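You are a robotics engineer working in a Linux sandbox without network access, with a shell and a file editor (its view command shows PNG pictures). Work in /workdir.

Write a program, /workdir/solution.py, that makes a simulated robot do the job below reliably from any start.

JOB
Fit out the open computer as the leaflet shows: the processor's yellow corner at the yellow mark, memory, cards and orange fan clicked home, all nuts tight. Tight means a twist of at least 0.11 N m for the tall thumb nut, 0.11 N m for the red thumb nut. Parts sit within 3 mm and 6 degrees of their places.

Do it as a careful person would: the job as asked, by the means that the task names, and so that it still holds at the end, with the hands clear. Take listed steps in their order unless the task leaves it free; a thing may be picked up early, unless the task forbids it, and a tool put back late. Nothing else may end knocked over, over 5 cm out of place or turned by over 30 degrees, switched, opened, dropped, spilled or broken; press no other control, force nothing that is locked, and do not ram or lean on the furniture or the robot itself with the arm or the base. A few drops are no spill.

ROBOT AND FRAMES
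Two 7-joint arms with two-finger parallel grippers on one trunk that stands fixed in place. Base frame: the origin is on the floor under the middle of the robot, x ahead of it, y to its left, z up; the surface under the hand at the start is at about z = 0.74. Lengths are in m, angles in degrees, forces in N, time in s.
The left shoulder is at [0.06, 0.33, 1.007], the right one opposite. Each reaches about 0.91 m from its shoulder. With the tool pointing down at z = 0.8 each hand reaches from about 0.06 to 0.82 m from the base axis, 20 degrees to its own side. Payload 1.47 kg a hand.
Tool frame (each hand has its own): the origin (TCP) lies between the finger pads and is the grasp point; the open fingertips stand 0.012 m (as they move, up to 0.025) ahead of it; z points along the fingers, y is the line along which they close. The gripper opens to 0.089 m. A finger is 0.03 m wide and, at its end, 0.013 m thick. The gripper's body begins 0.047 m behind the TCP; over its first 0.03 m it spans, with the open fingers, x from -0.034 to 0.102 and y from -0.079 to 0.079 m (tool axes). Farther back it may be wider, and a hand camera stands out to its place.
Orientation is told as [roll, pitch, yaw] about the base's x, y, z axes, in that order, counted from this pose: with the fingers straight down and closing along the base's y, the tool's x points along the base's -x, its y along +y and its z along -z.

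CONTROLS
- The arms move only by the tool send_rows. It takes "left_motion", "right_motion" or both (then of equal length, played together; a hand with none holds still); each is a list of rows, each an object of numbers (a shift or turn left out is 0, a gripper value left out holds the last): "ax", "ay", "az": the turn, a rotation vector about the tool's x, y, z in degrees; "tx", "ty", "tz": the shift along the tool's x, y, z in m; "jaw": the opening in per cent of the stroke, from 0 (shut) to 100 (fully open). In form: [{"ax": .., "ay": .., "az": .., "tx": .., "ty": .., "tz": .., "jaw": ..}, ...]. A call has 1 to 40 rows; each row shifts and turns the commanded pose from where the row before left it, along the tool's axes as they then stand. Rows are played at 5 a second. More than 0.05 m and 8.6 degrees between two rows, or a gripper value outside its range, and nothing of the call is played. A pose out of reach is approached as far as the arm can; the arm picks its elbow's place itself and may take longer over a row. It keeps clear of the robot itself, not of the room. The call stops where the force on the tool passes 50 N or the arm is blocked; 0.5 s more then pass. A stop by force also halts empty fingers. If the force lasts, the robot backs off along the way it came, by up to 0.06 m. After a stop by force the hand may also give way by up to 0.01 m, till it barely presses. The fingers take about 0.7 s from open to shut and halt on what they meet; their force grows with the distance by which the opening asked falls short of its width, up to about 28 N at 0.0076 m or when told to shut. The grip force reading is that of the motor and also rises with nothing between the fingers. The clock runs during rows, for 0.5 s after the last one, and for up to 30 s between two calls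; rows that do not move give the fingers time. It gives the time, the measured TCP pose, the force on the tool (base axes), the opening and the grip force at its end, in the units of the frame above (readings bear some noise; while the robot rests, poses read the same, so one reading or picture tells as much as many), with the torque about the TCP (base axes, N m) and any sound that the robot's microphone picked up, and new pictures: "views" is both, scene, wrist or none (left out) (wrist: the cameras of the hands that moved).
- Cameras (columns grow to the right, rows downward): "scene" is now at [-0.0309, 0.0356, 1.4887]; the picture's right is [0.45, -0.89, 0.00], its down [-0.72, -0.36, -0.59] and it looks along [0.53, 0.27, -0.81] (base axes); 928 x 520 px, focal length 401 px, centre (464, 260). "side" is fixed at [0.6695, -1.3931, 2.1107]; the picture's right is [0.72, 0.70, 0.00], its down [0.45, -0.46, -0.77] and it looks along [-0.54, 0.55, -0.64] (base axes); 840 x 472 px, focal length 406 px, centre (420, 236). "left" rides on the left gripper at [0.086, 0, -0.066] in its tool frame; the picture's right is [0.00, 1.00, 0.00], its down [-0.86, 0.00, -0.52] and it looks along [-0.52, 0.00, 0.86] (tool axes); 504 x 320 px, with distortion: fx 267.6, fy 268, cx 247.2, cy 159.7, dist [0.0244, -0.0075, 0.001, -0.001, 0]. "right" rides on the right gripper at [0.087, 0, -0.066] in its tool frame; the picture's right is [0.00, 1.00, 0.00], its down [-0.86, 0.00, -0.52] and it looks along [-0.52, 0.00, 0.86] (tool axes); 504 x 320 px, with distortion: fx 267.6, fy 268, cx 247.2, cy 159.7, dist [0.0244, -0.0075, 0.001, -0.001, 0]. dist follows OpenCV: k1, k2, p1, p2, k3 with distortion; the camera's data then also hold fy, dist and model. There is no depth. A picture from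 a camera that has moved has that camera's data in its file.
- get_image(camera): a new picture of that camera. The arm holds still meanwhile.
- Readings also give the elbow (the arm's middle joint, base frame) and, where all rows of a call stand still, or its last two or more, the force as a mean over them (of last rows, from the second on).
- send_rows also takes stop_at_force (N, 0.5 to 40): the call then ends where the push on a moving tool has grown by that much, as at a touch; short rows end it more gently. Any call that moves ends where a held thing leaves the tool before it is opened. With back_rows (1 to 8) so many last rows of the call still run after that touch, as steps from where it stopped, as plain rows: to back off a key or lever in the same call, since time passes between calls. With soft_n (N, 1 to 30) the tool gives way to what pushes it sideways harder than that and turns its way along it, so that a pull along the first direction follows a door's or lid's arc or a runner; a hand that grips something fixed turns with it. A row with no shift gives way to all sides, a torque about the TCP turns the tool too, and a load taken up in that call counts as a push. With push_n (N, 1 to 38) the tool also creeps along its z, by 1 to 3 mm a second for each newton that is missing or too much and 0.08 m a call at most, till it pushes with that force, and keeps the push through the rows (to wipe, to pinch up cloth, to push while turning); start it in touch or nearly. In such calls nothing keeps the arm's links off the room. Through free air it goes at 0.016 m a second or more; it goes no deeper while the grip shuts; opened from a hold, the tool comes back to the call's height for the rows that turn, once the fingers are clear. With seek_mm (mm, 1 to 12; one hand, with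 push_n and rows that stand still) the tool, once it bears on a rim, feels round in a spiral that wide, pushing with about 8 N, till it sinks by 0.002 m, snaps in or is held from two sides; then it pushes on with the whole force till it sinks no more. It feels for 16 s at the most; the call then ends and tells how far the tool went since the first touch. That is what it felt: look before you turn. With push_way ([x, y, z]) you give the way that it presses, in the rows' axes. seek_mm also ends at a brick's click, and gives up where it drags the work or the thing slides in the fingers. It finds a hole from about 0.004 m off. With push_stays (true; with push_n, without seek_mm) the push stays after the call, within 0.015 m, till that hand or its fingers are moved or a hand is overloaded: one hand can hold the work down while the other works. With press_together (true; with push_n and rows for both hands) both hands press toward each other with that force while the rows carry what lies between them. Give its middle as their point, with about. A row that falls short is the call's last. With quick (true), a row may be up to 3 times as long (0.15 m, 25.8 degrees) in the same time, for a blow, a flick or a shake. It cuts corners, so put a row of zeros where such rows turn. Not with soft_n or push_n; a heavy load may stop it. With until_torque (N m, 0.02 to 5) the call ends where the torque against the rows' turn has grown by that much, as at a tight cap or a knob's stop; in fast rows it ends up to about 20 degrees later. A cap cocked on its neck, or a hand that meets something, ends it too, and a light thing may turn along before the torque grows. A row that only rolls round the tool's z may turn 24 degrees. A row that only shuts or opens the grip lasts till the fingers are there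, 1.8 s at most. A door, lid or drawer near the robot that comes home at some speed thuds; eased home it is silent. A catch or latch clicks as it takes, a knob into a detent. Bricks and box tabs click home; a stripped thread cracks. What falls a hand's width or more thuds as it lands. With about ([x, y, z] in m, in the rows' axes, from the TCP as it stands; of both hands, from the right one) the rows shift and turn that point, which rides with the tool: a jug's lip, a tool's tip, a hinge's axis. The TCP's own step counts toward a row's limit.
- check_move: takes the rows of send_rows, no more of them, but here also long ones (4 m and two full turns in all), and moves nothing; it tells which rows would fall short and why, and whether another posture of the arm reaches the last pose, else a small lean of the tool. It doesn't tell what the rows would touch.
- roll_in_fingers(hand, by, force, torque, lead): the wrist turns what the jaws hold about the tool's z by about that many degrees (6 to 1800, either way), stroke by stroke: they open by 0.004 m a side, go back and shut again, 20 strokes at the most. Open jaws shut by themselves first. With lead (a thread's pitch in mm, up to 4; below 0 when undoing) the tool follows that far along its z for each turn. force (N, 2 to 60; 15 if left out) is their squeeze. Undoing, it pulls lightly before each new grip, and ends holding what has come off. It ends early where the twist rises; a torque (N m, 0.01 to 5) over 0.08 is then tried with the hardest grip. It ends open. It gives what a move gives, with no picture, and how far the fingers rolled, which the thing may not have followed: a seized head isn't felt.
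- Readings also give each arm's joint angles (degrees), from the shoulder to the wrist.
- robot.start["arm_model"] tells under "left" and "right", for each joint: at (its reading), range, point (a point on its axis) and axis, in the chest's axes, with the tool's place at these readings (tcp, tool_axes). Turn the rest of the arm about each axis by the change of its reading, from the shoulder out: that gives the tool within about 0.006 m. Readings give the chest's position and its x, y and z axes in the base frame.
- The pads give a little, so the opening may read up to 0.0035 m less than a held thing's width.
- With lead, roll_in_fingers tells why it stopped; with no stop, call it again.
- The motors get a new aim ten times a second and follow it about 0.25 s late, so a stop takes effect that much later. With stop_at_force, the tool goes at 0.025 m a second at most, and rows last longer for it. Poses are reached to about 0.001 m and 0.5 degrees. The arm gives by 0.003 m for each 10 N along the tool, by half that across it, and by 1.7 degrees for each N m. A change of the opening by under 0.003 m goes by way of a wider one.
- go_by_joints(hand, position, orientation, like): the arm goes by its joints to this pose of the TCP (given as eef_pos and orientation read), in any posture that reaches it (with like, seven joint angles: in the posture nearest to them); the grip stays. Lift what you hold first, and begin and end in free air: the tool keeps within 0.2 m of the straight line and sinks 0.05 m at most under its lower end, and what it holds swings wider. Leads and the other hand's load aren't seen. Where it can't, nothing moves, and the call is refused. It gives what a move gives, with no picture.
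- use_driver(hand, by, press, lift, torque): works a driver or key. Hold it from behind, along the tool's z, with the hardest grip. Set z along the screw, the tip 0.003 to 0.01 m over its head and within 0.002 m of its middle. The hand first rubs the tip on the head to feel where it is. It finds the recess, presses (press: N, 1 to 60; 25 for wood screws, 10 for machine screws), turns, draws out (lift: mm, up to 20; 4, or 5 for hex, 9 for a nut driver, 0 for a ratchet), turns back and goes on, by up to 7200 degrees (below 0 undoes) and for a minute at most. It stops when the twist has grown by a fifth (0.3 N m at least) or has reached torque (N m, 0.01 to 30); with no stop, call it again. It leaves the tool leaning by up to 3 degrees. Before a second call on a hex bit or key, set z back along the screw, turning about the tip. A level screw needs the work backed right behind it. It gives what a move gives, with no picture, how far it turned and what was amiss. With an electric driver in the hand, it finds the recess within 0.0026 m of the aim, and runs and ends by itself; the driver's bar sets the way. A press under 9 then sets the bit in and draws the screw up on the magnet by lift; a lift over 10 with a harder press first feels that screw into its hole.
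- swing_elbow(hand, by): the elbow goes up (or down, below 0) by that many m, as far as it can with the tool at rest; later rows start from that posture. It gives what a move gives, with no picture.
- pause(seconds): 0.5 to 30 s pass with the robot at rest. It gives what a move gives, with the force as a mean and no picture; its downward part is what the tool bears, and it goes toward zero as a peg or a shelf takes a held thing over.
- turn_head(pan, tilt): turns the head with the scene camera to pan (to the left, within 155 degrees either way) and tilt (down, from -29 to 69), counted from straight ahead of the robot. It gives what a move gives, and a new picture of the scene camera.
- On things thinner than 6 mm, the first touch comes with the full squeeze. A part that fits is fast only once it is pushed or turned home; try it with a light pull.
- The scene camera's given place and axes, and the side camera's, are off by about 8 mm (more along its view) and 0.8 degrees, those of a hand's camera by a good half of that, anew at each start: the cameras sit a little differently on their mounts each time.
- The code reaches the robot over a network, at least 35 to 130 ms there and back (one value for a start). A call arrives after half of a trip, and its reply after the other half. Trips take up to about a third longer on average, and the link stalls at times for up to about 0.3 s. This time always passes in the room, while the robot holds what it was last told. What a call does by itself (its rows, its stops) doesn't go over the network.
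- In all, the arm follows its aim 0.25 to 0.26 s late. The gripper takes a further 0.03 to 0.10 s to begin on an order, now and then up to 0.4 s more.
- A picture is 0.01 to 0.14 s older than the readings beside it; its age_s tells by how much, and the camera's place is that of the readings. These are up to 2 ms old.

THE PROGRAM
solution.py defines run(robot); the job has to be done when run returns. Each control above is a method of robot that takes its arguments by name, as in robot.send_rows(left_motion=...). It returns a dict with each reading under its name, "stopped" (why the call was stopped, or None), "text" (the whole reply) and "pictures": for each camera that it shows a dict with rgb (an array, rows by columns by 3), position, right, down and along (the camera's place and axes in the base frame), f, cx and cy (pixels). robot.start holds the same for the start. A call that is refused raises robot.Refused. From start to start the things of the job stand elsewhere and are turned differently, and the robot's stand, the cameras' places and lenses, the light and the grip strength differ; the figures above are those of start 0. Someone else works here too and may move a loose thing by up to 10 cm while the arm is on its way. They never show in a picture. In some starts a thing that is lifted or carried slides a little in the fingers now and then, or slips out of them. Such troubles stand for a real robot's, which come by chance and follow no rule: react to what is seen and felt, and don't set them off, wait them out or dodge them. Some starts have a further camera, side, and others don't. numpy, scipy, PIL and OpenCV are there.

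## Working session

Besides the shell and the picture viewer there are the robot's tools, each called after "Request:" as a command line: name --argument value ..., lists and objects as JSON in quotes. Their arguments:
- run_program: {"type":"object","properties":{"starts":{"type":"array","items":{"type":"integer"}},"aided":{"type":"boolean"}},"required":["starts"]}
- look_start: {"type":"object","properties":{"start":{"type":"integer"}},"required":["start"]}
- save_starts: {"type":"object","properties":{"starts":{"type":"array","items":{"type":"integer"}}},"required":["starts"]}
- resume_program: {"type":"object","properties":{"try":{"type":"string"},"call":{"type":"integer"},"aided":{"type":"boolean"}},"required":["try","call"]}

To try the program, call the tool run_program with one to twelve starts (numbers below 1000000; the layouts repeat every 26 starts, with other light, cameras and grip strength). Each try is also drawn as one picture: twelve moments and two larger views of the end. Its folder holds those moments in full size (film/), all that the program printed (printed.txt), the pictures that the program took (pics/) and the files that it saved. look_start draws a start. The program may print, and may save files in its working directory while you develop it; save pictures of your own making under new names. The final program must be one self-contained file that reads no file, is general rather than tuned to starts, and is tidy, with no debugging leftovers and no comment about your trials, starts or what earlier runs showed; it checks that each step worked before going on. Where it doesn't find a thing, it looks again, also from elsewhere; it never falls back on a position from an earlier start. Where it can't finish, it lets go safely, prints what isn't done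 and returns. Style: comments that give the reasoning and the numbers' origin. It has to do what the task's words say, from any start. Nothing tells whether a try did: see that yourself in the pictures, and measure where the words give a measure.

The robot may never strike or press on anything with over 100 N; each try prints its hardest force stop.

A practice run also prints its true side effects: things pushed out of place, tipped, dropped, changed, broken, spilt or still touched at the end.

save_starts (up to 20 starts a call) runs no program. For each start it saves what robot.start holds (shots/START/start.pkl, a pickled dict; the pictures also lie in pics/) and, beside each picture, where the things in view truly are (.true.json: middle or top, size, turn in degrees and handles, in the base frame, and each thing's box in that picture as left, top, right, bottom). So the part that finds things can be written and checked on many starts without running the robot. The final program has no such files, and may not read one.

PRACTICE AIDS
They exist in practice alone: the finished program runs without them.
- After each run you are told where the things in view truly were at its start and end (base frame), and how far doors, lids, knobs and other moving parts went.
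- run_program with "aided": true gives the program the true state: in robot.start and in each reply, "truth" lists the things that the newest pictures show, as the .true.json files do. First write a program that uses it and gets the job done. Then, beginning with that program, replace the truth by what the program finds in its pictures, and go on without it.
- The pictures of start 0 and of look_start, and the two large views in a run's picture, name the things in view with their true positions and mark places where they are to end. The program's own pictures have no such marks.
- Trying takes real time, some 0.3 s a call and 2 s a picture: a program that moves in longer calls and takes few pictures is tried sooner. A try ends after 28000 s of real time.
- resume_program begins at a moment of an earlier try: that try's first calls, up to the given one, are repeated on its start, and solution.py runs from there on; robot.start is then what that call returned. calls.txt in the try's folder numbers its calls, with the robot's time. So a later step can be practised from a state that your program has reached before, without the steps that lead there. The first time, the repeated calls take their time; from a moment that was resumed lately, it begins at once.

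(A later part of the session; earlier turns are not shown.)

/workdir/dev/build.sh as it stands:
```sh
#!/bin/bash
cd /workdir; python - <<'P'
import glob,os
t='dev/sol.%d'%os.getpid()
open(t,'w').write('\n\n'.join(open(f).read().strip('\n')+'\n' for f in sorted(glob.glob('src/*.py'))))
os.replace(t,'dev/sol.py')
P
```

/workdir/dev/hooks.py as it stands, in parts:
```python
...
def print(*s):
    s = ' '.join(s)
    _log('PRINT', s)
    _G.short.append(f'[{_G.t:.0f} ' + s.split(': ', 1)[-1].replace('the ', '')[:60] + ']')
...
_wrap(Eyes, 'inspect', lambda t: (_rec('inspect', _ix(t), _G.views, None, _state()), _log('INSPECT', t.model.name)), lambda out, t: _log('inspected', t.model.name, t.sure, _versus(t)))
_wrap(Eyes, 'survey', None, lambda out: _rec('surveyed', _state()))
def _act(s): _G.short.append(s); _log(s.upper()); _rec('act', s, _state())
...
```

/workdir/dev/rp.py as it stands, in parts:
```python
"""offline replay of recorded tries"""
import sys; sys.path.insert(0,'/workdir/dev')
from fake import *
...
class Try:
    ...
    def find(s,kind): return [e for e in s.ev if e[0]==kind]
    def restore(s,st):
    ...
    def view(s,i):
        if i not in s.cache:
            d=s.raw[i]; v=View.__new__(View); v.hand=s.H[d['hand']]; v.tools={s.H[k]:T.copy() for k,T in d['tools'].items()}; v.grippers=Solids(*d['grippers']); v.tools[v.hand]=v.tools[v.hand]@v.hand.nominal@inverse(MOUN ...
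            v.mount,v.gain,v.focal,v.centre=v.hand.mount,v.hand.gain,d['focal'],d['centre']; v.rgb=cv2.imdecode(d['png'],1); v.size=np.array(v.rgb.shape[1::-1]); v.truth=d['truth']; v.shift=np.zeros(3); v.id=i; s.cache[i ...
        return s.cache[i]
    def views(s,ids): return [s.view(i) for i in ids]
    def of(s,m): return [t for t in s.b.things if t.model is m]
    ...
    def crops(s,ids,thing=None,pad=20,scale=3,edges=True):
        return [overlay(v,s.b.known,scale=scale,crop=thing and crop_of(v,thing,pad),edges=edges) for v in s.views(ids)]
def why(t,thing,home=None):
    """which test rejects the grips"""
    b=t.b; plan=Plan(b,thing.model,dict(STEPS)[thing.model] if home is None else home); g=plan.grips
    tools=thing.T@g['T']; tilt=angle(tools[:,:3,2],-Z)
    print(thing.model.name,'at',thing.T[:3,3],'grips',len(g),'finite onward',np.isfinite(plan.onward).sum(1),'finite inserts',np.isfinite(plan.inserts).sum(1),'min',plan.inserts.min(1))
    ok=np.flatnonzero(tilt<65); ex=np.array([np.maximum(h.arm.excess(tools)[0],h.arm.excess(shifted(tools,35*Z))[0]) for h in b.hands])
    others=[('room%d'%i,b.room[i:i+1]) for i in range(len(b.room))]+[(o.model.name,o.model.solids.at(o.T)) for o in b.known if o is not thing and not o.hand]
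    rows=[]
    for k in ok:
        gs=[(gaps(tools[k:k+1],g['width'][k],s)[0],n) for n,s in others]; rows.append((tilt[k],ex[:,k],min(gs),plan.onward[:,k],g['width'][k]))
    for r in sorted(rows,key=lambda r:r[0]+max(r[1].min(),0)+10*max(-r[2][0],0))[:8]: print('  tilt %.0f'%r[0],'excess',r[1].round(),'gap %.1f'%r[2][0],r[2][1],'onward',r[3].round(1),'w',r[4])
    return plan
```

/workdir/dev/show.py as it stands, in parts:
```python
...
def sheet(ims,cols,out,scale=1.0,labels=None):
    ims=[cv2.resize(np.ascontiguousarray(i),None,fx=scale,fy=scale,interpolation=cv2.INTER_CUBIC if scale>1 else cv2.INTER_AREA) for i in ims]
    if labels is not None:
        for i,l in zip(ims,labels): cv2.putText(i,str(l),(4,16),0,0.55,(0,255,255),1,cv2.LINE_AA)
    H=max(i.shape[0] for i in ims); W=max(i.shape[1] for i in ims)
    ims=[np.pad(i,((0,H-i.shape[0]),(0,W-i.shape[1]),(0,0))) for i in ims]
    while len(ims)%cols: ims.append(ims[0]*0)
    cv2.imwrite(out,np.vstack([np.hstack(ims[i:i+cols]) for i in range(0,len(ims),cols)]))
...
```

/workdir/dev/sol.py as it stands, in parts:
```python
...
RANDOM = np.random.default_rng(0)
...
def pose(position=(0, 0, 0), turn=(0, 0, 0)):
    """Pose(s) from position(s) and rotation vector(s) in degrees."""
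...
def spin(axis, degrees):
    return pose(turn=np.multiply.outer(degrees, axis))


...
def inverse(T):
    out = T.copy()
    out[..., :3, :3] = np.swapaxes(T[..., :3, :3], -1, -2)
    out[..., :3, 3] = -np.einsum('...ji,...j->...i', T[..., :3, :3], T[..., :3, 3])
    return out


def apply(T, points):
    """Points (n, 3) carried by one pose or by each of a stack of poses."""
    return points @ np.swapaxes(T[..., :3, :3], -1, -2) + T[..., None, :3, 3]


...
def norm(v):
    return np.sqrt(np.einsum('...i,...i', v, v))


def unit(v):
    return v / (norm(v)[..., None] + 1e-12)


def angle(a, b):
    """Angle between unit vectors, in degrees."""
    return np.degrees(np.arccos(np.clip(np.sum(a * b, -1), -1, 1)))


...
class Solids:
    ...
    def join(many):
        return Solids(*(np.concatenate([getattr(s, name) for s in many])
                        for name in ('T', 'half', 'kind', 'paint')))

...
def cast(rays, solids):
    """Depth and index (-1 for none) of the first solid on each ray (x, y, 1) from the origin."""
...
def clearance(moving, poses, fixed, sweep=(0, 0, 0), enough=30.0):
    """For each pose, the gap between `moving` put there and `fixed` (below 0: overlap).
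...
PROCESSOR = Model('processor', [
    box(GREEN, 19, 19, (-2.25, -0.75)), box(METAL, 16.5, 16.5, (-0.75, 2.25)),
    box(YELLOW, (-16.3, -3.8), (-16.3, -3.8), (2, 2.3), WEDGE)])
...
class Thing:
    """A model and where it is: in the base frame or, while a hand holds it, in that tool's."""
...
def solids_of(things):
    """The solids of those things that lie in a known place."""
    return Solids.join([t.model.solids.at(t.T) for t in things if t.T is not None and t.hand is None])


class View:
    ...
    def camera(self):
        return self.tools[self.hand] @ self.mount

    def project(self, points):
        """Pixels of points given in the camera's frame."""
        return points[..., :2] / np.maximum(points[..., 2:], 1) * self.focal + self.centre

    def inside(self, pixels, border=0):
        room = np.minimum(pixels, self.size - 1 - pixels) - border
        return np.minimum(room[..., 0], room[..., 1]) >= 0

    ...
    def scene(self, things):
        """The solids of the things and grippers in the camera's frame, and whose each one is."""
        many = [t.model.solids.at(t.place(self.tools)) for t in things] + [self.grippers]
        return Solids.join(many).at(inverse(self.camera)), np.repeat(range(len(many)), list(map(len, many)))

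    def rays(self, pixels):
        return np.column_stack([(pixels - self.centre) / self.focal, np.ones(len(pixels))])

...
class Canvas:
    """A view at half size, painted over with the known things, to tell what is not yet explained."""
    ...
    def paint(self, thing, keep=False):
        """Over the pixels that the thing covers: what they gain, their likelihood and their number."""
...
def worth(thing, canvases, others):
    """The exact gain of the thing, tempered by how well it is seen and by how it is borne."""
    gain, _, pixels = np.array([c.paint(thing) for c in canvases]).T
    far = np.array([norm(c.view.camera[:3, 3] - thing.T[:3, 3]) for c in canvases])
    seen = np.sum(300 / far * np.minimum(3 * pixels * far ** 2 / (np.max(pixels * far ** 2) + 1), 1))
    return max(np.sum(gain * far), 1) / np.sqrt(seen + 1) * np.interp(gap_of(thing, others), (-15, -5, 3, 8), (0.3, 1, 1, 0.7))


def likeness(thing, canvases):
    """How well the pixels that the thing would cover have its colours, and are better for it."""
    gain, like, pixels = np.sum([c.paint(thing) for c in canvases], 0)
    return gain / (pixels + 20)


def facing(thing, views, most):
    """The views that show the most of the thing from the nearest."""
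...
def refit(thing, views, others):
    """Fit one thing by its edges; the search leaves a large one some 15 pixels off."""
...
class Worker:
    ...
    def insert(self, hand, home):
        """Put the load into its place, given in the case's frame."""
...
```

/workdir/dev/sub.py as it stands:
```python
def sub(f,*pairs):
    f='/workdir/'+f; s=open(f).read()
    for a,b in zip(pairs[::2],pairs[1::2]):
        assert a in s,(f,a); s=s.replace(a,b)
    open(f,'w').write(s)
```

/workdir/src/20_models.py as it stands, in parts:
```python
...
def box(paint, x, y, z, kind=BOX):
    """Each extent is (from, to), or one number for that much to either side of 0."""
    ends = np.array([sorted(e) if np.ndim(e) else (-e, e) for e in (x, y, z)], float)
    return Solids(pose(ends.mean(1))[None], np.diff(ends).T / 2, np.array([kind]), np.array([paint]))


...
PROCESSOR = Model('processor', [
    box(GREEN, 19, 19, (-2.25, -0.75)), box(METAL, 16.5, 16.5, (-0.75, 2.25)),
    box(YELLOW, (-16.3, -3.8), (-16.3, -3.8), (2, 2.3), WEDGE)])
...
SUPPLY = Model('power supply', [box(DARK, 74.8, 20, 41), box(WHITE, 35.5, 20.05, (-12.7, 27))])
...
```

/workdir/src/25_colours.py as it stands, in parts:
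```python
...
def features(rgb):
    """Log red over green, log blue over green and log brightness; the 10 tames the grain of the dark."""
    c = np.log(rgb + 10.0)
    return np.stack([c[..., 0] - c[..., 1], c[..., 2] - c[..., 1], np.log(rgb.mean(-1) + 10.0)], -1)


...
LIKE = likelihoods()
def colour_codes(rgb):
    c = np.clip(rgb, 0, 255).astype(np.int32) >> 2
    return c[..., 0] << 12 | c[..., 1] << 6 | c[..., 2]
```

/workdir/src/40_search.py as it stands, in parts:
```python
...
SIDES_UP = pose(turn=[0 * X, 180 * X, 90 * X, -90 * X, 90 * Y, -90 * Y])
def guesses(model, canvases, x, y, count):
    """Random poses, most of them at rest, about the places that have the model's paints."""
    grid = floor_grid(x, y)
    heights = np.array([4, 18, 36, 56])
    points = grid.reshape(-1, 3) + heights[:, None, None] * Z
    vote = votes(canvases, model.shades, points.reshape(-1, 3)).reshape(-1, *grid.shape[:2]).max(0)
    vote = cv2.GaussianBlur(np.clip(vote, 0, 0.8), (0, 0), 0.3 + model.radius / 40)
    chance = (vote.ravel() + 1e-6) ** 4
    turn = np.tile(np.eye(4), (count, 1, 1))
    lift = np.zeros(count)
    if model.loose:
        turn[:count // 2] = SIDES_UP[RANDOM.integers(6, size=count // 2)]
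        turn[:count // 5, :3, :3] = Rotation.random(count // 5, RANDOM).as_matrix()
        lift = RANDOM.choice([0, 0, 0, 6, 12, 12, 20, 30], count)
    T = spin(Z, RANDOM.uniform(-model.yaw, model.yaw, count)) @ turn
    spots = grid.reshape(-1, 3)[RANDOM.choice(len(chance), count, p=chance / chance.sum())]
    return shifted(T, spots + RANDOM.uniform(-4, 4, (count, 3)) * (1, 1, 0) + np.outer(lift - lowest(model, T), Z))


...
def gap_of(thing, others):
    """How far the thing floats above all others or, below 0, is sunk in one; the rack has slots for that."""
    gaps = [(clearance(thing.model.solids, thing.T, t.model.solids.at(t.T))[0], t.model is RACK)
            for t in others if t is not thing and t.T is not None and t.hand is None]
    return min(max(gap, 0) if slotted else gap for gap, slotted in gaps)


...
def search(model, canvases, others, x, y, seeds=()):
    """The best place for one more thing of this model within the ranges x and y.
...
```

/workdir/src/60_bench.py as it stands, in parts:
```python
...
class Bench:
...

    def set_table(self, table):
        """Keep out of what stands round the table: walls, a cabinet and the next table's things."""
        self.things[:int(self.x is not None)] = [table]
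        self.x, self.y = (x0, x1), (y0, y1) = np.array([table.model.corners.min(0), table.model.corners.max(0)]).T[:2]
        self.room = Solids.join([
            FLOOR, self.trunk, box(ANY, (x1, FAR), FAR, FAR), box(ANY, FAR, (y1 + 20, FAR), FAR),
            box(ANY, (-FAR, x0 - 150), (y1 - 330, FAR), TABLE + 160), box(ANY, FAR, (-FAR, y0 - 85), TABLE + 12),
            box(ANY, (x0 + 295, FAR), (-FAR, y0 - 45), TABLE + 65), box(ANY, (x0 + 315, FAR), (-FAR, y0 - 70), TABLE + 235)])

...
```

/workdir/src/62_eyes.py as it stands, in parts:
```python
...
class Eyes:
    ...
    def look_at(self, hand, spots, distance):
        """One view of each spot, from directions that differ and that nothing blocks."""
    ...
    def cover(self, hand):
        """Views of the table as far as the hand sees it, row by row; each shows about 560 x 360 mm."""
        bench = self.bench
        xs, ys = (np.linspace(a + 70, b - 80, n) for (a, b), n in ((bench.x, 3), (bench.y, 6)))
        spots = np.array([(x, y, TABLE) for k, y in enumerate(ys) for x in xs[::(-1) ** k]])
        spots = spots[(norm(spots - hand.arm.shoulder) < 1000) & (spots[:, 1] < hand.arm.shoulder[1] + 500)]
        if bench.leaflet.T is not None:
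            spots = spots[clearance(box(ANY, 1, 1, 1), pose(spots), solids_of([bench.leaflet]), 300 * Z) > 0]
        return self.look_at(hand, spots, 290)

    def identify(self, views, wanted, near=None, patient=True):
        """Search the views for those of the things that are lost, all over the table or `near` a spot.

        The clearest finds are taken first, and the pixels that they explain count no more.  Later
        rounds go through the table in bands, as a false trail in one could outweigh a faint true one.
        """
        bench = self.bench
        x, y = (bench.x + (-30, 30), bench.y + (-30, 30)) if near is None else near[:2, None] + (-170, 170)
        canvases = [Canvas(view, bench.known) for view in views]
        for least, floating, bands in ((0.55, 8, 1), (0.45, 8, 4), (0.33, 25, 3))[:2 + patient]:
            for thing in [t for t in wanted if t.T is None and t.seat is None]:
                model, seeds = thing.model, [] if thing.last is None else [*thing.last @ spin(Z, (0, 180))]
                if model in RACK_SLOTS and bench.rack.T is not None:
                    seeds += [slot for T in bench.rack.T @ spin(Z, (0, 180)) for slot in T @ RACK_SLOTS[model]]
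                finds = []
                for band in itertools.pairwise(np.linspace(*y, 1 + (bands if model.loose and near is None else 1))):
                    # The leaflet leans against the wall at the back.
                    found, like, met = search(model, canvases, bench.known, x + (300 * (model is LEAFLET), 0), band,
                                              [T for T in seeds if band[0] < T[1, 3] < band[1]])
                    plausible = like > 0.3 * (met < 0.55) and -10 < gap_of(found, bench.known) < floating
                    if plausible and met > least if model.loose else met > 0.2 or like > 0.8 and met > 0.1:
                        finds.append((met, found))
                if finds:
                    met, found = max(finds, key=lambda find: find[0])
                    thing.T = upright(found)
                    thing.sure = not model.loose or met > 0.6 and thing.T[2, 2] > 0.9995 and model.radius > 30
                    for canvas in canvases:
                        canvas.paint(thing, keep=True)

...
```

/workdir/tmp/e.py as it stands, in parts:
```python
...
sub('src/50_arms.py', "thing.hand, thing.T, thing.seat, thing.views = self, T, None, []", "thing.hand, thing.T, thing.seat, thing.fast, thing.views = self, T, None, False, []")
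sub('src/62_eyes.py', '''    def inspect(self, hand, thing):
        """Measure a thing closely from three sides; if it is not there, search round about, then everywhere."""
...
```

View /workdir/tmp/a.png

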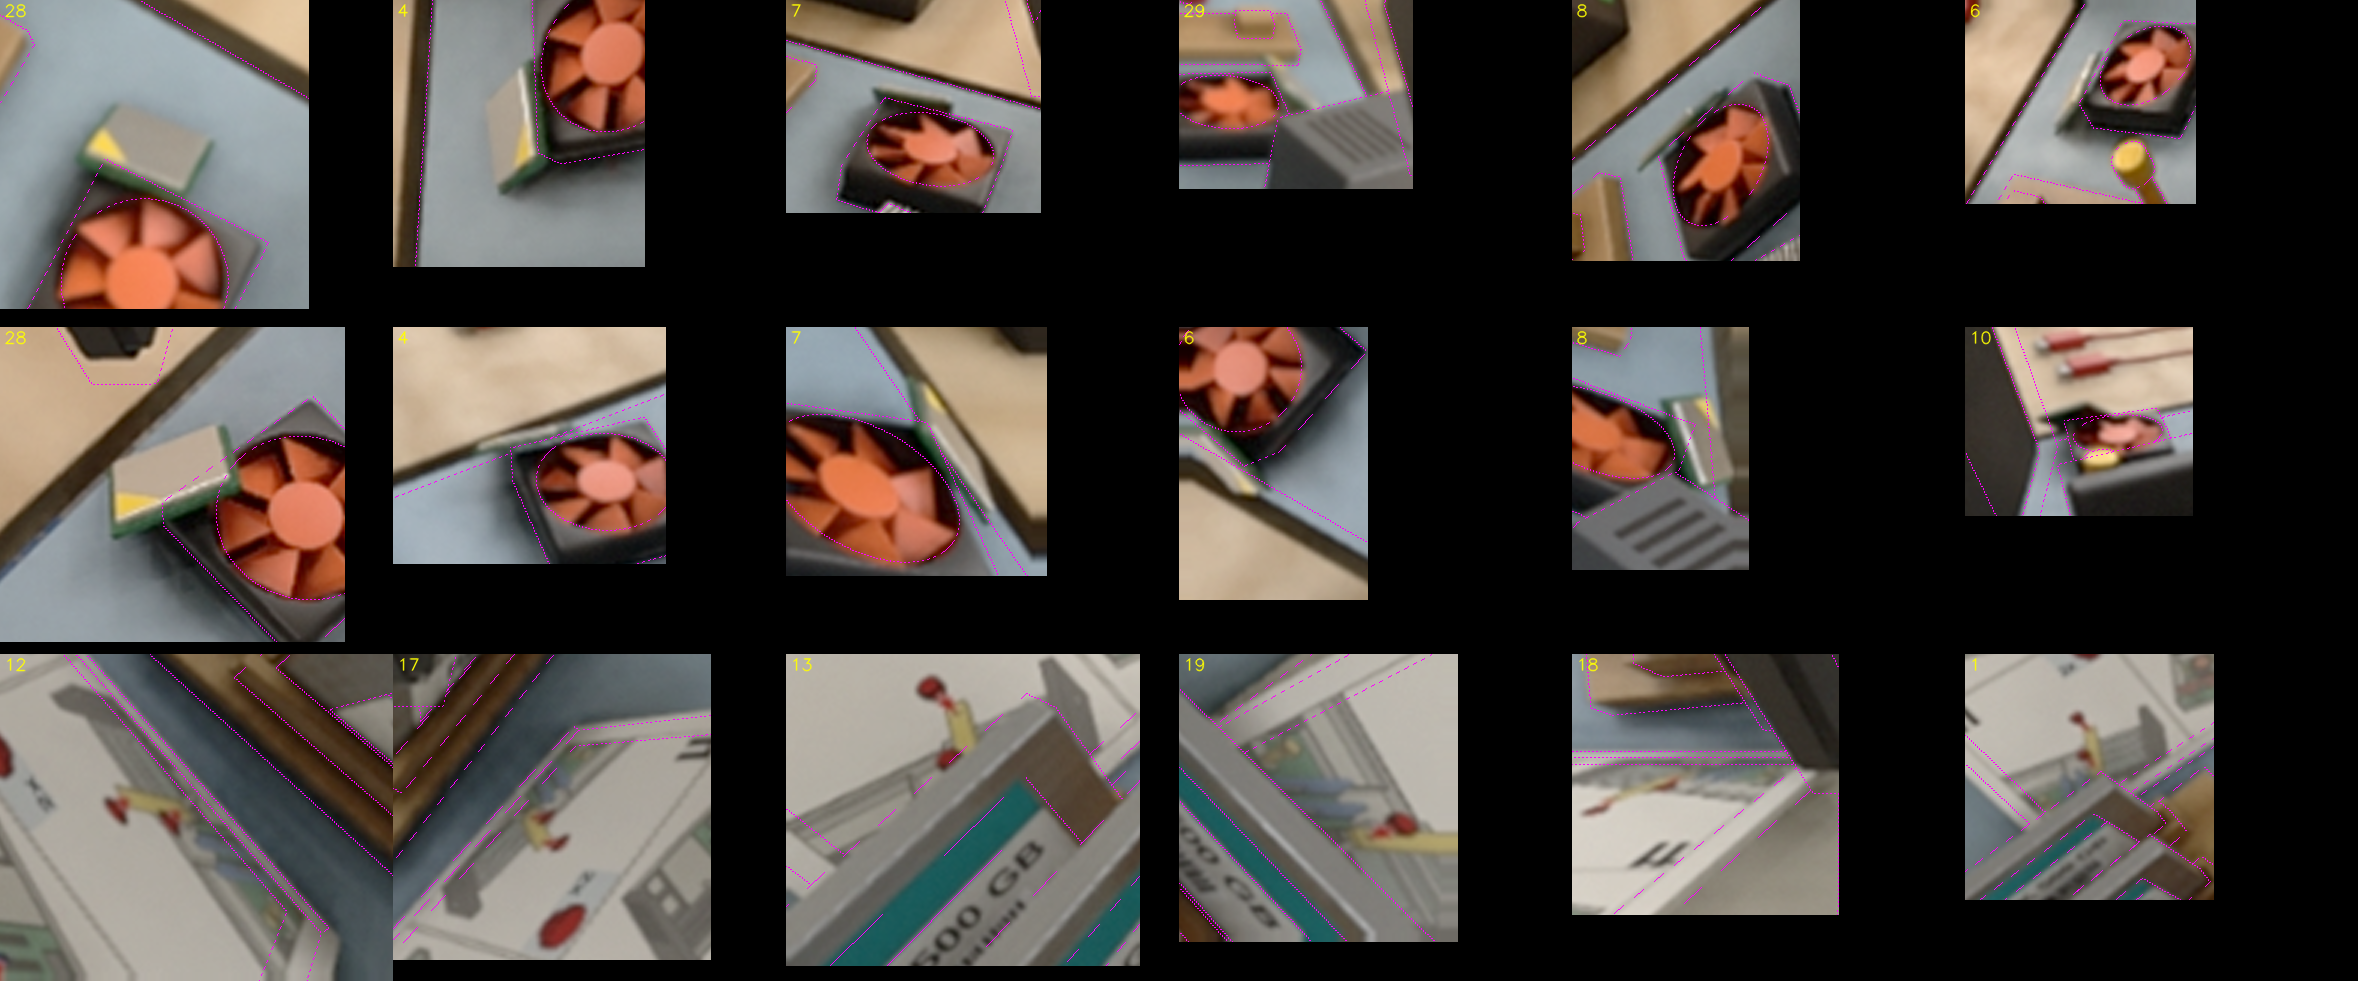

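```bash
cd /workdir && cat src/25_colours.py | head -90; cat > tmp/t1.py <<'E'
import sys; sys.path.insert(0,'/workdir/dev')
from rp import *
s,c=318,(562,-141,758)
t=Try(f'020_start{s}'); e=t.find('surveyed')[0]; t.restore(e[-1]); b=t.b
vs=t.views(range(30)); cs=[Canvas(v,b.known) for v in vs]
res=[]
for az in range(0,360,30):
  for yaw in (148,):
    T=pose(c,41*np.array([np.cos(np.radians(az)),np.sin(np.radians(az)),0]))@spin(Z,yaw); p=Thing(PROCESSOR,T); m=refit(p,vs,b.known); res.append((m,worth(p,cs,b.known),likeness(p,cs),p.T))
m,w,l,T=max(res,key=lambda r:r[0]); print(m,w,l,T[:3]); p=Thing(PROCESSOR,T)
for c_ in cs:
    r=c_.paint(p)
    if r[2]: print(c_.view.id,np.round(r))
v=t.view(28); px=v.project(apply(inverse(v.camera)@T,np.array([(3,3,2.3),(8,0,2.3),(-12,-12,2.3)]))).astype(int)
for x,y in px:
    col=v.rgb[y,x]*v.gain; print(col,features(col[None]),LIKE[colour_codes(col[None])][0][[CLOTH,METAL,METAL+1,WHITE,WHITE+1,YELLOW,PRINT]])
E
python tmp/t1.py
```

```text
# -------------------------------------------------------------------- colours
PALETTE = [
    (CLOTH, 0.90, (-0.18, 0.11, 4.84), (0.02, 0.02, 0.24)),
    (CLOTH, 0.10, (-0.18, 0.05, 4.00), (0.04, 0.05, 0.45)),
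    (CLOTH + SIDE, 1.00, (-0.18, 0.11, 4.83), (0.02, 0.02, 0.23)),
    (GREEN, 0.41, (-0.70, -0.47, 4.11), (0.12, 0.08, 0.28)),
    (GREEN, 0.35, (-0.98, -0.70, 4.15), (0.08, 0.08, 0.21)),
    (GREEN, 0.24, (-0.38, -0.26, 4.41), (0.17, 0.11, 0.29)),
    (GREEN + SIDE, 0.74, (-0.49, -0.57, 3.59), (0.26, 0.23, 0.33)),
    (GREEN + SIDE, 0.26, (-0.08, -0.08, 4.57), (0.07, 0.06, 0.27)),
    (BLUE, 0.49, (-0.69, 0.59, 4.48), (0.13, 0.04, 0.25)),
    (BLUE, 0.28, (-0.45, 0.49, 4.58), (0.11, 0.08, 0.31)),
    (BLUE, 0.23, (-0.68, 0.84, 3.67), (0.18, 0.14, 0.30)),
    (BLUE + SIDE, 0.61, (0.04, 0.24, 3.24), (0.17, 0.22, 0.46)),
    (BLUE + SIDE, 0.39, (-0.53, 0.66, 3.74), (0.28, 0.17, 0.43)),
    (RED, 1.00, (1.21, -0.21, 4.29), (0.15, 0.06, 0.19)),
    (RED + SIDE, 1.00, (1.25, -0.23, 3.78), (0.26, 0.16, 0.36)),
    (YELLOW, 0.69, (0.13, -1.51, 4.88), (0.02, 0.26, 0.17)),
    (YELLOW, 0.31, (0.10, -0.82, 5.03), (0.04, 0.20, 0.18)),
    (YELLOW + SIDE, 0.52, (0.21, -0.93, 3.57), (0.12, 0.45, 0.37)),
    (YELLOW + SIDE, 0.48, (0.13, -1.30, 4.69), (0.04, 0.40, 0.34)),
    (ORANGE, 0.43, (0.96, -0.67, 4.31), (0.14, 0.16, 0.32)),
    (ORANGE, 0.39, (0.68, -0.35, 4.84), (0.07, 0.12, 0.23)),
    (ORANGE, 0.19, (1.32, -0.18, 3.28), (0.39, 0.19, 0.36)),
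    (ORANGE + SIDE, 0.44, (0.94, -0.68, 4.35), (0.13, 0.15, 0.30)),
    (ORANGE + SIDE, 0.38, (0.68, -0.35, 4.83), (0.07, 0.11, 0.22)),
    (ORANGE + SIDE, 0.18, (1.28, -0.23, 3.31), (0.37, 0.22, 0.37)),
    (WOOD, 0.47, (0.22, -0.44, 4.66), (0.03, 0.07, 0.19)),
    (WOOD, 0.30, (0.28, -0.61, 4.33), (0.04, 0.08, 0.24)),
    (WOOD, 0.23, (0.44, -0.56, 3.60), (0.08, 0.16, 0.34)),
    (WOOD + SIDE, 0.51, (0.44, -0.52, 3.41), (0.11, 0.21, 0.40)),
    (WOOD + SIDE, 0.36, (0.23, -0.48, 4.29), (0.05, 0.11, 0.31)),
    (WOOD + SIDE, 0.13, (0.02, -0.08, 4.28), (0.08, 0.11, 0.31)),
    (BLACK, 0.54, (0.05, -0.08, 3.75), (0.05, 0.05, 0.37)),
    (BLACK, 0.46, (-0.01, 0.00, 4.38), (0.04, 0.04, 0.27)),
    (BLACK + SIDE, 1.00, (-0.01, -0.03, 3.10), (0.09, 0.09, 0.51)),
    (DARK, 0.81, (-0.03, 0.02, 4.55), (0.03, 0.03, 0.30)),
    (DARK, 0.19, (0.00, -0.06, 3.93), (0.05, 0.05, 0.27)),
    (DARK + SIDE, 0.72, (-0.10, 0.04, 3.61), (0.06, 0.05, 0.47)),
    (DARK + SIDE, 0.28, (0.10, -0.17, 3.81), (0.07, 0.10, 0.45)),
    (METAL, 0.72, (-0.02, -0.05, 4.85), (0.03, 0.04, 0.32)),
    (METAL, 0.28, (0.05, -0.19, 3.75), (0.05, 0.08, 0.45)),
    (METAL + SIDE, 0.45, (-0.06, -0.02, 4.45), (0.06, 0.08, 0.32)),
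    (METAL + SIDE, 0.30, (-0.03, -0.19, 4.05), (0.08, 0.10, 0.35)),
    (METAL + SIDE, 0.25, (0.24, -0.32, 3.85), (0.25, 0.16, 0.29)),
    (WHITE, 0.80, (-0.01, -0.06, 5.07), (0.03, 0.03, 0.21)),
    (WHITE, 0.20, (0.03, -0.17, 4.33), (0.04, 0.07, 0.33)),
    (WHITE + SIDE, 0.80, (0.00, -0.05, 4.78), (0.03, 0.04, 0.34)),
    (WHITE + SIDE, 0.20, (0.05, -0.13, 4.08), (0.08, 0.11, 0.36)),
    (TEAL, 0.73, (-1.16, -0.01, 3.99), (0.17, 0.03, 0.20)),
    (TEAL, 0.27, (-0.47, -0.07, 4.09), (0.27, 0.05, 0.30)),
    (TEAL + SIDE, 0.73, (-1.15, -0.01, 4.00), (0.17, 0.03, 0.20)),
    (TEAL + SIDE, 0.27, (-0.47, -0.07, 4.09), (0.27, 0.05, 0.30)),
    (GOLD, 0.48, (0.19, -1.26, 4.57), (0.03, 0.14, 0.17)),
    (GOLD, 0.30, (0.25, -1.64, 4.50), (0.03, 0.14, 0.18)),
    (GOLD, 0.22, (0.01, -0.66, 4.54), (0.14, 0.13, 0.38)),
    (GOLD + SIDE, 0.72, (0.16, -1.21, 3.99), (0.09, 0.24, 0.23)),
    (GOLD + SIDE, 0.28, (0.01, -0.52, 4.20), (0.06, 0.25, 0.23)),
]
CLOTH_COLOUR = np.array([100, 122, 138.0])  # pictures are balanced so that the table has this colour


def features(rgb):
    """Log red over green, log blue over green and log brightness; the 10 tames the grain of the dark."""
    c = np.log(rgb + 10.0)
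    return np.stack([c[..., 0] - c[..., 1], c[..., 2] - c[..., 1], np.log(rgb.mean(-1) + 10.0)], -1)


def likelihoods():
    """For each of 64 ** 3 colours and each shade: log of how much likelier it is there than anywhere."""
    levels = np.arange(64, dtype=np.float32) * 4 + 1.5
    f = features(np.stack(np.meshgrid(levels, levels, levels, indexing='ij'), -1).reshape(-1, 3))
    density = np.full((SHADES, len(f)), 1e-4, np.float32)
    for shade, share, mean, spread in PALETTE:
        density[shade] += share / np.prod(spread) * (1 + norm((f - mean) / spread) ** 2 / 8) ** -5.5
    density[:CLOTH] = density[CLOTH:PRINT].mean(0)
    density[PRINT:] = density[GREEN:PRINT].max(0) / 1.5  # the leaflet and the room have every colour
    return np.log(0.98 * density / density[ANY] + 0.02).T.astype(np.float16, order='C')


LIKE = likelihoods()


def colour_codes(rgb):
    c = np.clip(rgb, 0, 255).astype(np.int32) >> 2
    return c[..., 0] << 12 | c[..., 1] << 6 | c[..., 2]
0.5 0.4188074604321303 -0.010104834417120569 [[  -0.81   -0.57   -0.12  559.89]
 [   0.5    -0.56   -0.66 -140.34]
 [   0.31   -0.6     0.74  758.95]]
1 [-7. -1.  4.]
4 [-36.  16.  31.]
6 [ 1. 71. 64.]
7 [-68.  91. 117.]
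8 [ 40. 104. 125.]
10 [-53.  -8.  31.]
27 [22. 23. 19.]
28 [ 95. 135. 266.]
[176.6  167.75 153.19] [[ 0.05 -0.09  5.17]] [-3.9   0.92 -0.9   2.64  1.99 -2.54  2.23]
[177.66 168.92 154.46] [[ 0.05 -0.08  5.18]] [-3.9   1.08 -1.37  2.7   1.94 -3.13  2.29]
[239.36 211.15  89.89] [[ 0.12 -0.79  5.25]] [-3.91 -3.9  -3.84 -3.91 -3.89  3.11  2.71]
```

```bash
cd /workdir && ls dev; cat > tmp/t1.py <<'E'
import sys; sys.path.insert(0,'/workdir/dev')
from rp import *
F=[]
for s in (312,313,316,317,319,322,324,325,327,328):
    t=Try(f'020_start{s}'); ev=[e for e in t.find('act') if e[1].startswith('proc')]
    for e in ev[:2]:
        t.restore(e[-1]); b=t.b; p=t.of(PROCESSOR)[0]
        vs=p.views+(facing(p,t.views(range(30)),5) if e is ev[0] else [])
        row=[]
        for v in vs:
            pts=apply(inverse(v.camera)@p.T,np.array([(x,y,2.3) for x in (-2,4,10) for y in (-2,4,10)]))
            so,ow=v.scene(b.known); px=v.project(pts)
            ok=v.inside(px,2)&(cast(v.rays(px),so)[0]>pts[:,2]-1)&((p.T[:3,2]@unit(v.camera[:3,3]-p.T[:3,3]))>0.3)
            if ok.sum()>4:
                px=px[ok].round().astype(int); f=features(v.rgb[px[:,1],px[:,0]]*v.gain); F.append(f); row.append(np.median(f,0))
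        print(s,'tilt %.0f'%angle(p.T[:3,2],Z),' '.join('%.2f,%.2f,%.1f'%tuple(r) for r in row))
F=np.vstack(F); print(F.mean(0),F.std(0))
E
python tmp/t1.py
```

```text
__pycache__
arm0.pkl
ba.py
base0.py
brief.sh
build.sh
exp.py
fake.py
hooks.py
kin0.py
lay.py
lg.sh
mk.sh
mode_full.py
mode_steps.py
mode_survey.py
mos.py
off.py
ortho.py
pal.py
palfit.py
rec.py
rp.py
sharp.py
show.py
sol.py
sub.py
t1.py
t2.py
t3.py
tomo.py
312 tilt 42 0.01,-0.08,4.7 -0.02,-0.04,5.0 0.09,-0.19,4.6 0.01,-0.09,4.8 -0.03,-0.02,5.3
312 tilt 0 -0.02,-0.04,5.1 0.01,-0.08,4.8 -0.02,-0.03,5.1
313 tilt 14 -0.01,-0.01,5.2 -0.02,-0.01,5.2 -0.02,-0.00,5.3 -0.01,-0.03,5.3 0.01,-0.07,5.0 -0.01,-0.00,5.3 -0.03,0.00,5.4 -0.03,0.02,5.7
313 tilt 16 -0.01,-0.04,5.0 -0.02,-0.00,5.4 -0.01,-0.02,5.1
316 tilt 39 -0.02,-0.01,5.3 -0.02,-0.02,5.2 -0.01,-0.03,5.0 -0.01,-0.03,5.1
316 tilt 0 0.00,-0.06,5.1 -0.01,-0.07,4.8 -0.04,0.02,5.6
317 tilt 15 -0.00,-0.09,5.0 0.01,-0.10,4.8 0.01,-0.09,5.0 0.00,-0.06,5.1 -0.00,-0.09,4.9 0.01,-0.06,4.9 0.02,-0.12,4.8
317 tilt 0 -0.02,-0.04,5.2 0.01,-0.10,5.0 -0.04,0.00,5.7
319 tilt 0 -0.01,-0.04,5.1 -0.03,-0.02,5.3 -0.00,-0.06,5.0 -0.02,-0.03,5.1 -0.03,-0.01,5.3 -0.00,-0.07,5.0 -0.00,-0.06,5.0 -0.03,-0.02,5.3
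319 tilt 0 -0.02,-0.04,5.0 -0.03,-0.00,5.3 -0.00,-0.06,5.0
322 tilt 17 0.02,-0.08,5.1 0.02,-0.09,4.8 0.02,-0.07,5.0 0.02,-0.07,5.1 0.01,-0.08,4.8 0.02,-0.09,5.0 0.05,-0.14,4.9
322 tilt 0 0.01,-0.07,5.1 -0.01,-0.03,5.1 -0.01,-0.02,5.2
324 tilt 0 0.00,-0.06,5.0 -0.02,-0.03,5.2 0.00,-0.07,5.0 0.00,-0.08,4.9 -0.03,-0.02,5.2 -0.03,-0.03,4.8 0.01,-0.11,4.8
324 tilt 0 -0.03,-0.04,5.1 -0.00,-0.07,5.1 -0.04,-0.00,5.4
325 tilt 0 0.02,-0.06,5.1 -0.02,-0.01,5.5 0.00,-0.03,5.5 -0.01,-0.00,5.5 0.01,-0.03,5.3 0.03,-0.07,5.0 -0.00,-0.03,5.1 0.03,-0.07,4.9
325 tilt 0 0.01,-0.04,5.0 -0.00,-0.02,5.2 -0.01,-0.01,5.3
327 tilt 0 -0.01,-0.04,5.1 -0.11,0.08,5.7 -0.04,0.01,5.5 -0.02,-0.02,5.2 -0.01,-0.04,5.1 -0.05,0.01,5.8 -0.00,-0.05,5.2 0.00,-0.06,5.0
328 tilt 0 -0.01,-0.05,5.0 0.01,-0.06,4.9 -0.01,-0.04,5.1 0.00,-0.08,4.9 -0.02,-0.02,5.4 -0.01,-0.04,5.1 -0.04,-0.00,5.6
[-0.01 -0.04  5.13] [0.02 0.04 0.23]
```

```bash
cd /workdir && cat > tmp/e1.py <<'E'
import sys; sys.path.insert(0,'/workdir/dev')
from sub import sub
sub('src/20_models.py', "box(METAL, 16.5, 16.5, (-0.75, 2.25))", "box(WHITE, 16.5, 16.5, (-0.75, 2.25))")
sub('src/60_bench.py', '''    def set_table(self, table):''', '''    def under_leaflet(self, spot):
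        return self.leaflet.T is not None and clearance(box(ANY, 3, 3, 3), pose(spot), solids_of([self.leaflet]), 300 * Z)[0] < 0

    def set_table(self, table):''')
sub('src/62_eyes.py', '''        spots = spots[(norm(spots - hand.arm.shoulder) < 1000) & (spots[:, 1] < hand.arm.shoulder[1] + 500)]
        if bench.leaflet.T is not None:
            spots = spots[clearance(box(ANY, 1, 1, 1), pose(spots), solids_of([bench.leaflet]), 300 * Z) > 0]
        return self.look_at(hand, spots, 290)
''', '''        spots = spots[(norm(spots - hand.arm.shoulder) < 1000) & (spots[:, 1] < hand.arm.shoulder[1] + 500)]
        return self.look_at(hand, [spot for spot in spots if not bench.under_leaflet(spot)], 290)
''', """                    plausible = like > 0.3 * (met < 0.55) and -10 < gap_of(found, bench.known) < floating
""", """                    plausible = (like > 0.3 * (met < 0.55) and -10 < gap_of(found, bench.known) < floating
                                 and not bench.under_leaflet(found.T[:3, 3]))
""")
sub('src/40_search.py', """        turn[:count // 2] = SIDES_UP[RANDOM.integers(6, size=count // 2)]
        turn[:count // 5, :3, :3] = Rotation.random(count // 5, RANDOM).as_matrix()
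""", """        turn[:count // 2] = SIDES_UP[RANDOM.integers(6, size=count // 2)]
        leans = RANDOM.normal(size=(count, 3)) * (25, 25, 0) * (RANDOM.random((count, 1)) < 0.4)
        turn = pose(turn=leans) @ turn
""")
E
python tmp/e1.py; dev/build.sh; cat > tmp/t1.py <<'E'
import sys; sys.path.insert(0,'/workdir/dev')
from rp import *
import time
for s in (316,318,317,322):
    t=Try(f'020_start{s}'); e=t.find('surveyed')[0]; t.restore(e[-1]); b=t.b
    vs=t.views(range(30)); cs=[Canvas(v,b.known) for v in vs]
    for k in range(5):
        fo,like,met=search(PROCESSOR,cs,b.known,b.x+(-30,30),(b.y[0]-30,b.y[0]+210) if k else b.y+(-30,30)); print(s,fo.T[:3,3],'tilt %.0f like %.2f met %.2f worth %.0f'%(angle(fo.T[:3,2],Z),like,met,worth(fo,cs,b.known)))
E
python tmp/t1.py
```

```text
316 [710.05 436.68 743.67] tilt 3 like 0.82 met 0.13 worth 160190
316 [ 449.23 -200.61  779.38] tilt 63 like 1.29 met 0.50 worth 29223
316 [ 442.9  -193.99  774.8 ] tilt 64 like 1.20 met 0.36 worth 38762
316 [ 447.34 -198.02  774.43] tilt 63 like 1.28 met 0.36 worth 29282
316 [ 444.   -193.54  779.84] tilt 59 like 1.14 met 0.38 worth 19551
318 [555.16 367.07 792.35] tilt 108 like 0.34 met 0.09 worth 26780
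318 [ 560.38 -140.86  758.99] tilt 43 like 0.59 met 0.47 worth 42112
318 [ 559.65 -140.24  758.98] tilt 42 like 0.53 met 0.44 worth 41335
318 [ 562.05 -141.64  758.72] tilt 43 like 0.62 met 0.43 worth 41375
318 [ 364.08 -151.82  765.26] tilt 93 like 0.46 met 0.42 worth 15248
317 [649.17 -78.72 748.93] tilt 16 like 1.14 met 0.67 worth 204807
317 [649.19 -78.72 748.96] tilt 16 like 1.14 met 0.68 worth 206010
317 [649.17 -78.71 748.93] tilt 16 like 1.14 met 0.67 worth 204172
317 [649.17 -78.72 748.93] tilt 16 like 1.14 met 0.67 worth 204173
317 [649.17 -78.71 748.93] tilt 16 like 1.14 met 0.67 worth 204173
322 [650.1  -64.   748.09] tilt 18 like 1.33 met 0.67 worth 243530
322 [650.11 -63.99 748.13] tilt 18 like 1.31 met 0.68 worth 241664
322 [648.18 -63.66 744.25] tilt 4 like 1.07 met 0.66 worth 126858
322 [650.11 -64.   748.13] tilt 18 like 1.31 met 0.69 worth 242021
322 [650.11 -63.99 748.12] tilt 18 like 1.31 met 0.68 worth 241135
```

```bash
cd /workdir && sed -n 80,105p src/20_models.py | head -0; grep -n -A4 "^SUPPLY" src/20_models.py; cat > tmp/t1.py <<'E'
import sys; sys.path.insert(0,'/workdir/dev')
from rp import *
ims=[];ids=[]
for s,c in ((316,(449,-200,779)),(318,(364,-152,765)),(316,(710,437,744))):
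    t=Try(f'020_start{s}'); e=t.find('surveyed')[0]; t.restore(e[-1]); b=t.b
    vs=t.views(range(30)); p=Thing(PROCESSOR,pose(c)); f=facing(p,vs,5)
    ims+=t.crops([v.id for v in f],p,45,2); ids+=[v.id for v in f]; print(t.of(SUPPLY)[0].T[:3])
sheet(ims,5,'tmp/a.png',1,ids)
E
python tmp/t1.py
```

```text
155:SUPPLY = Model('power supply', [box(DARK, 74.8, 20, 41), box(WHITE, 35.5, 20.05, (-12.7, 27))])
156-
157-RACK = Model('rack', [
158-    box(WOOD, 143.5, 80.5, (0, 10.5)),
159-    *(box(WOOD, (x - 4.5, x + 4.5), 70, (10, 18.5)) for x in (-126.5, -84.5)),
[[  -0.41   -0.91   -0.    448.36]
 [   0.91   -0.41    0.   -147.93]
 [  -0.      0.      1.    781.  ]]
[[   0.55   -0.84   -0.    386.59]
 [   0.84    0.55    0.   -148.76]
 [  -0.     -0.      1.    781.  ]]
[[  -0.41   -0.91   -0.    448.36]
 [   0.91   -0.41    0.   -147.93]
 [  -0.      0.      1.    781.  ]]
```

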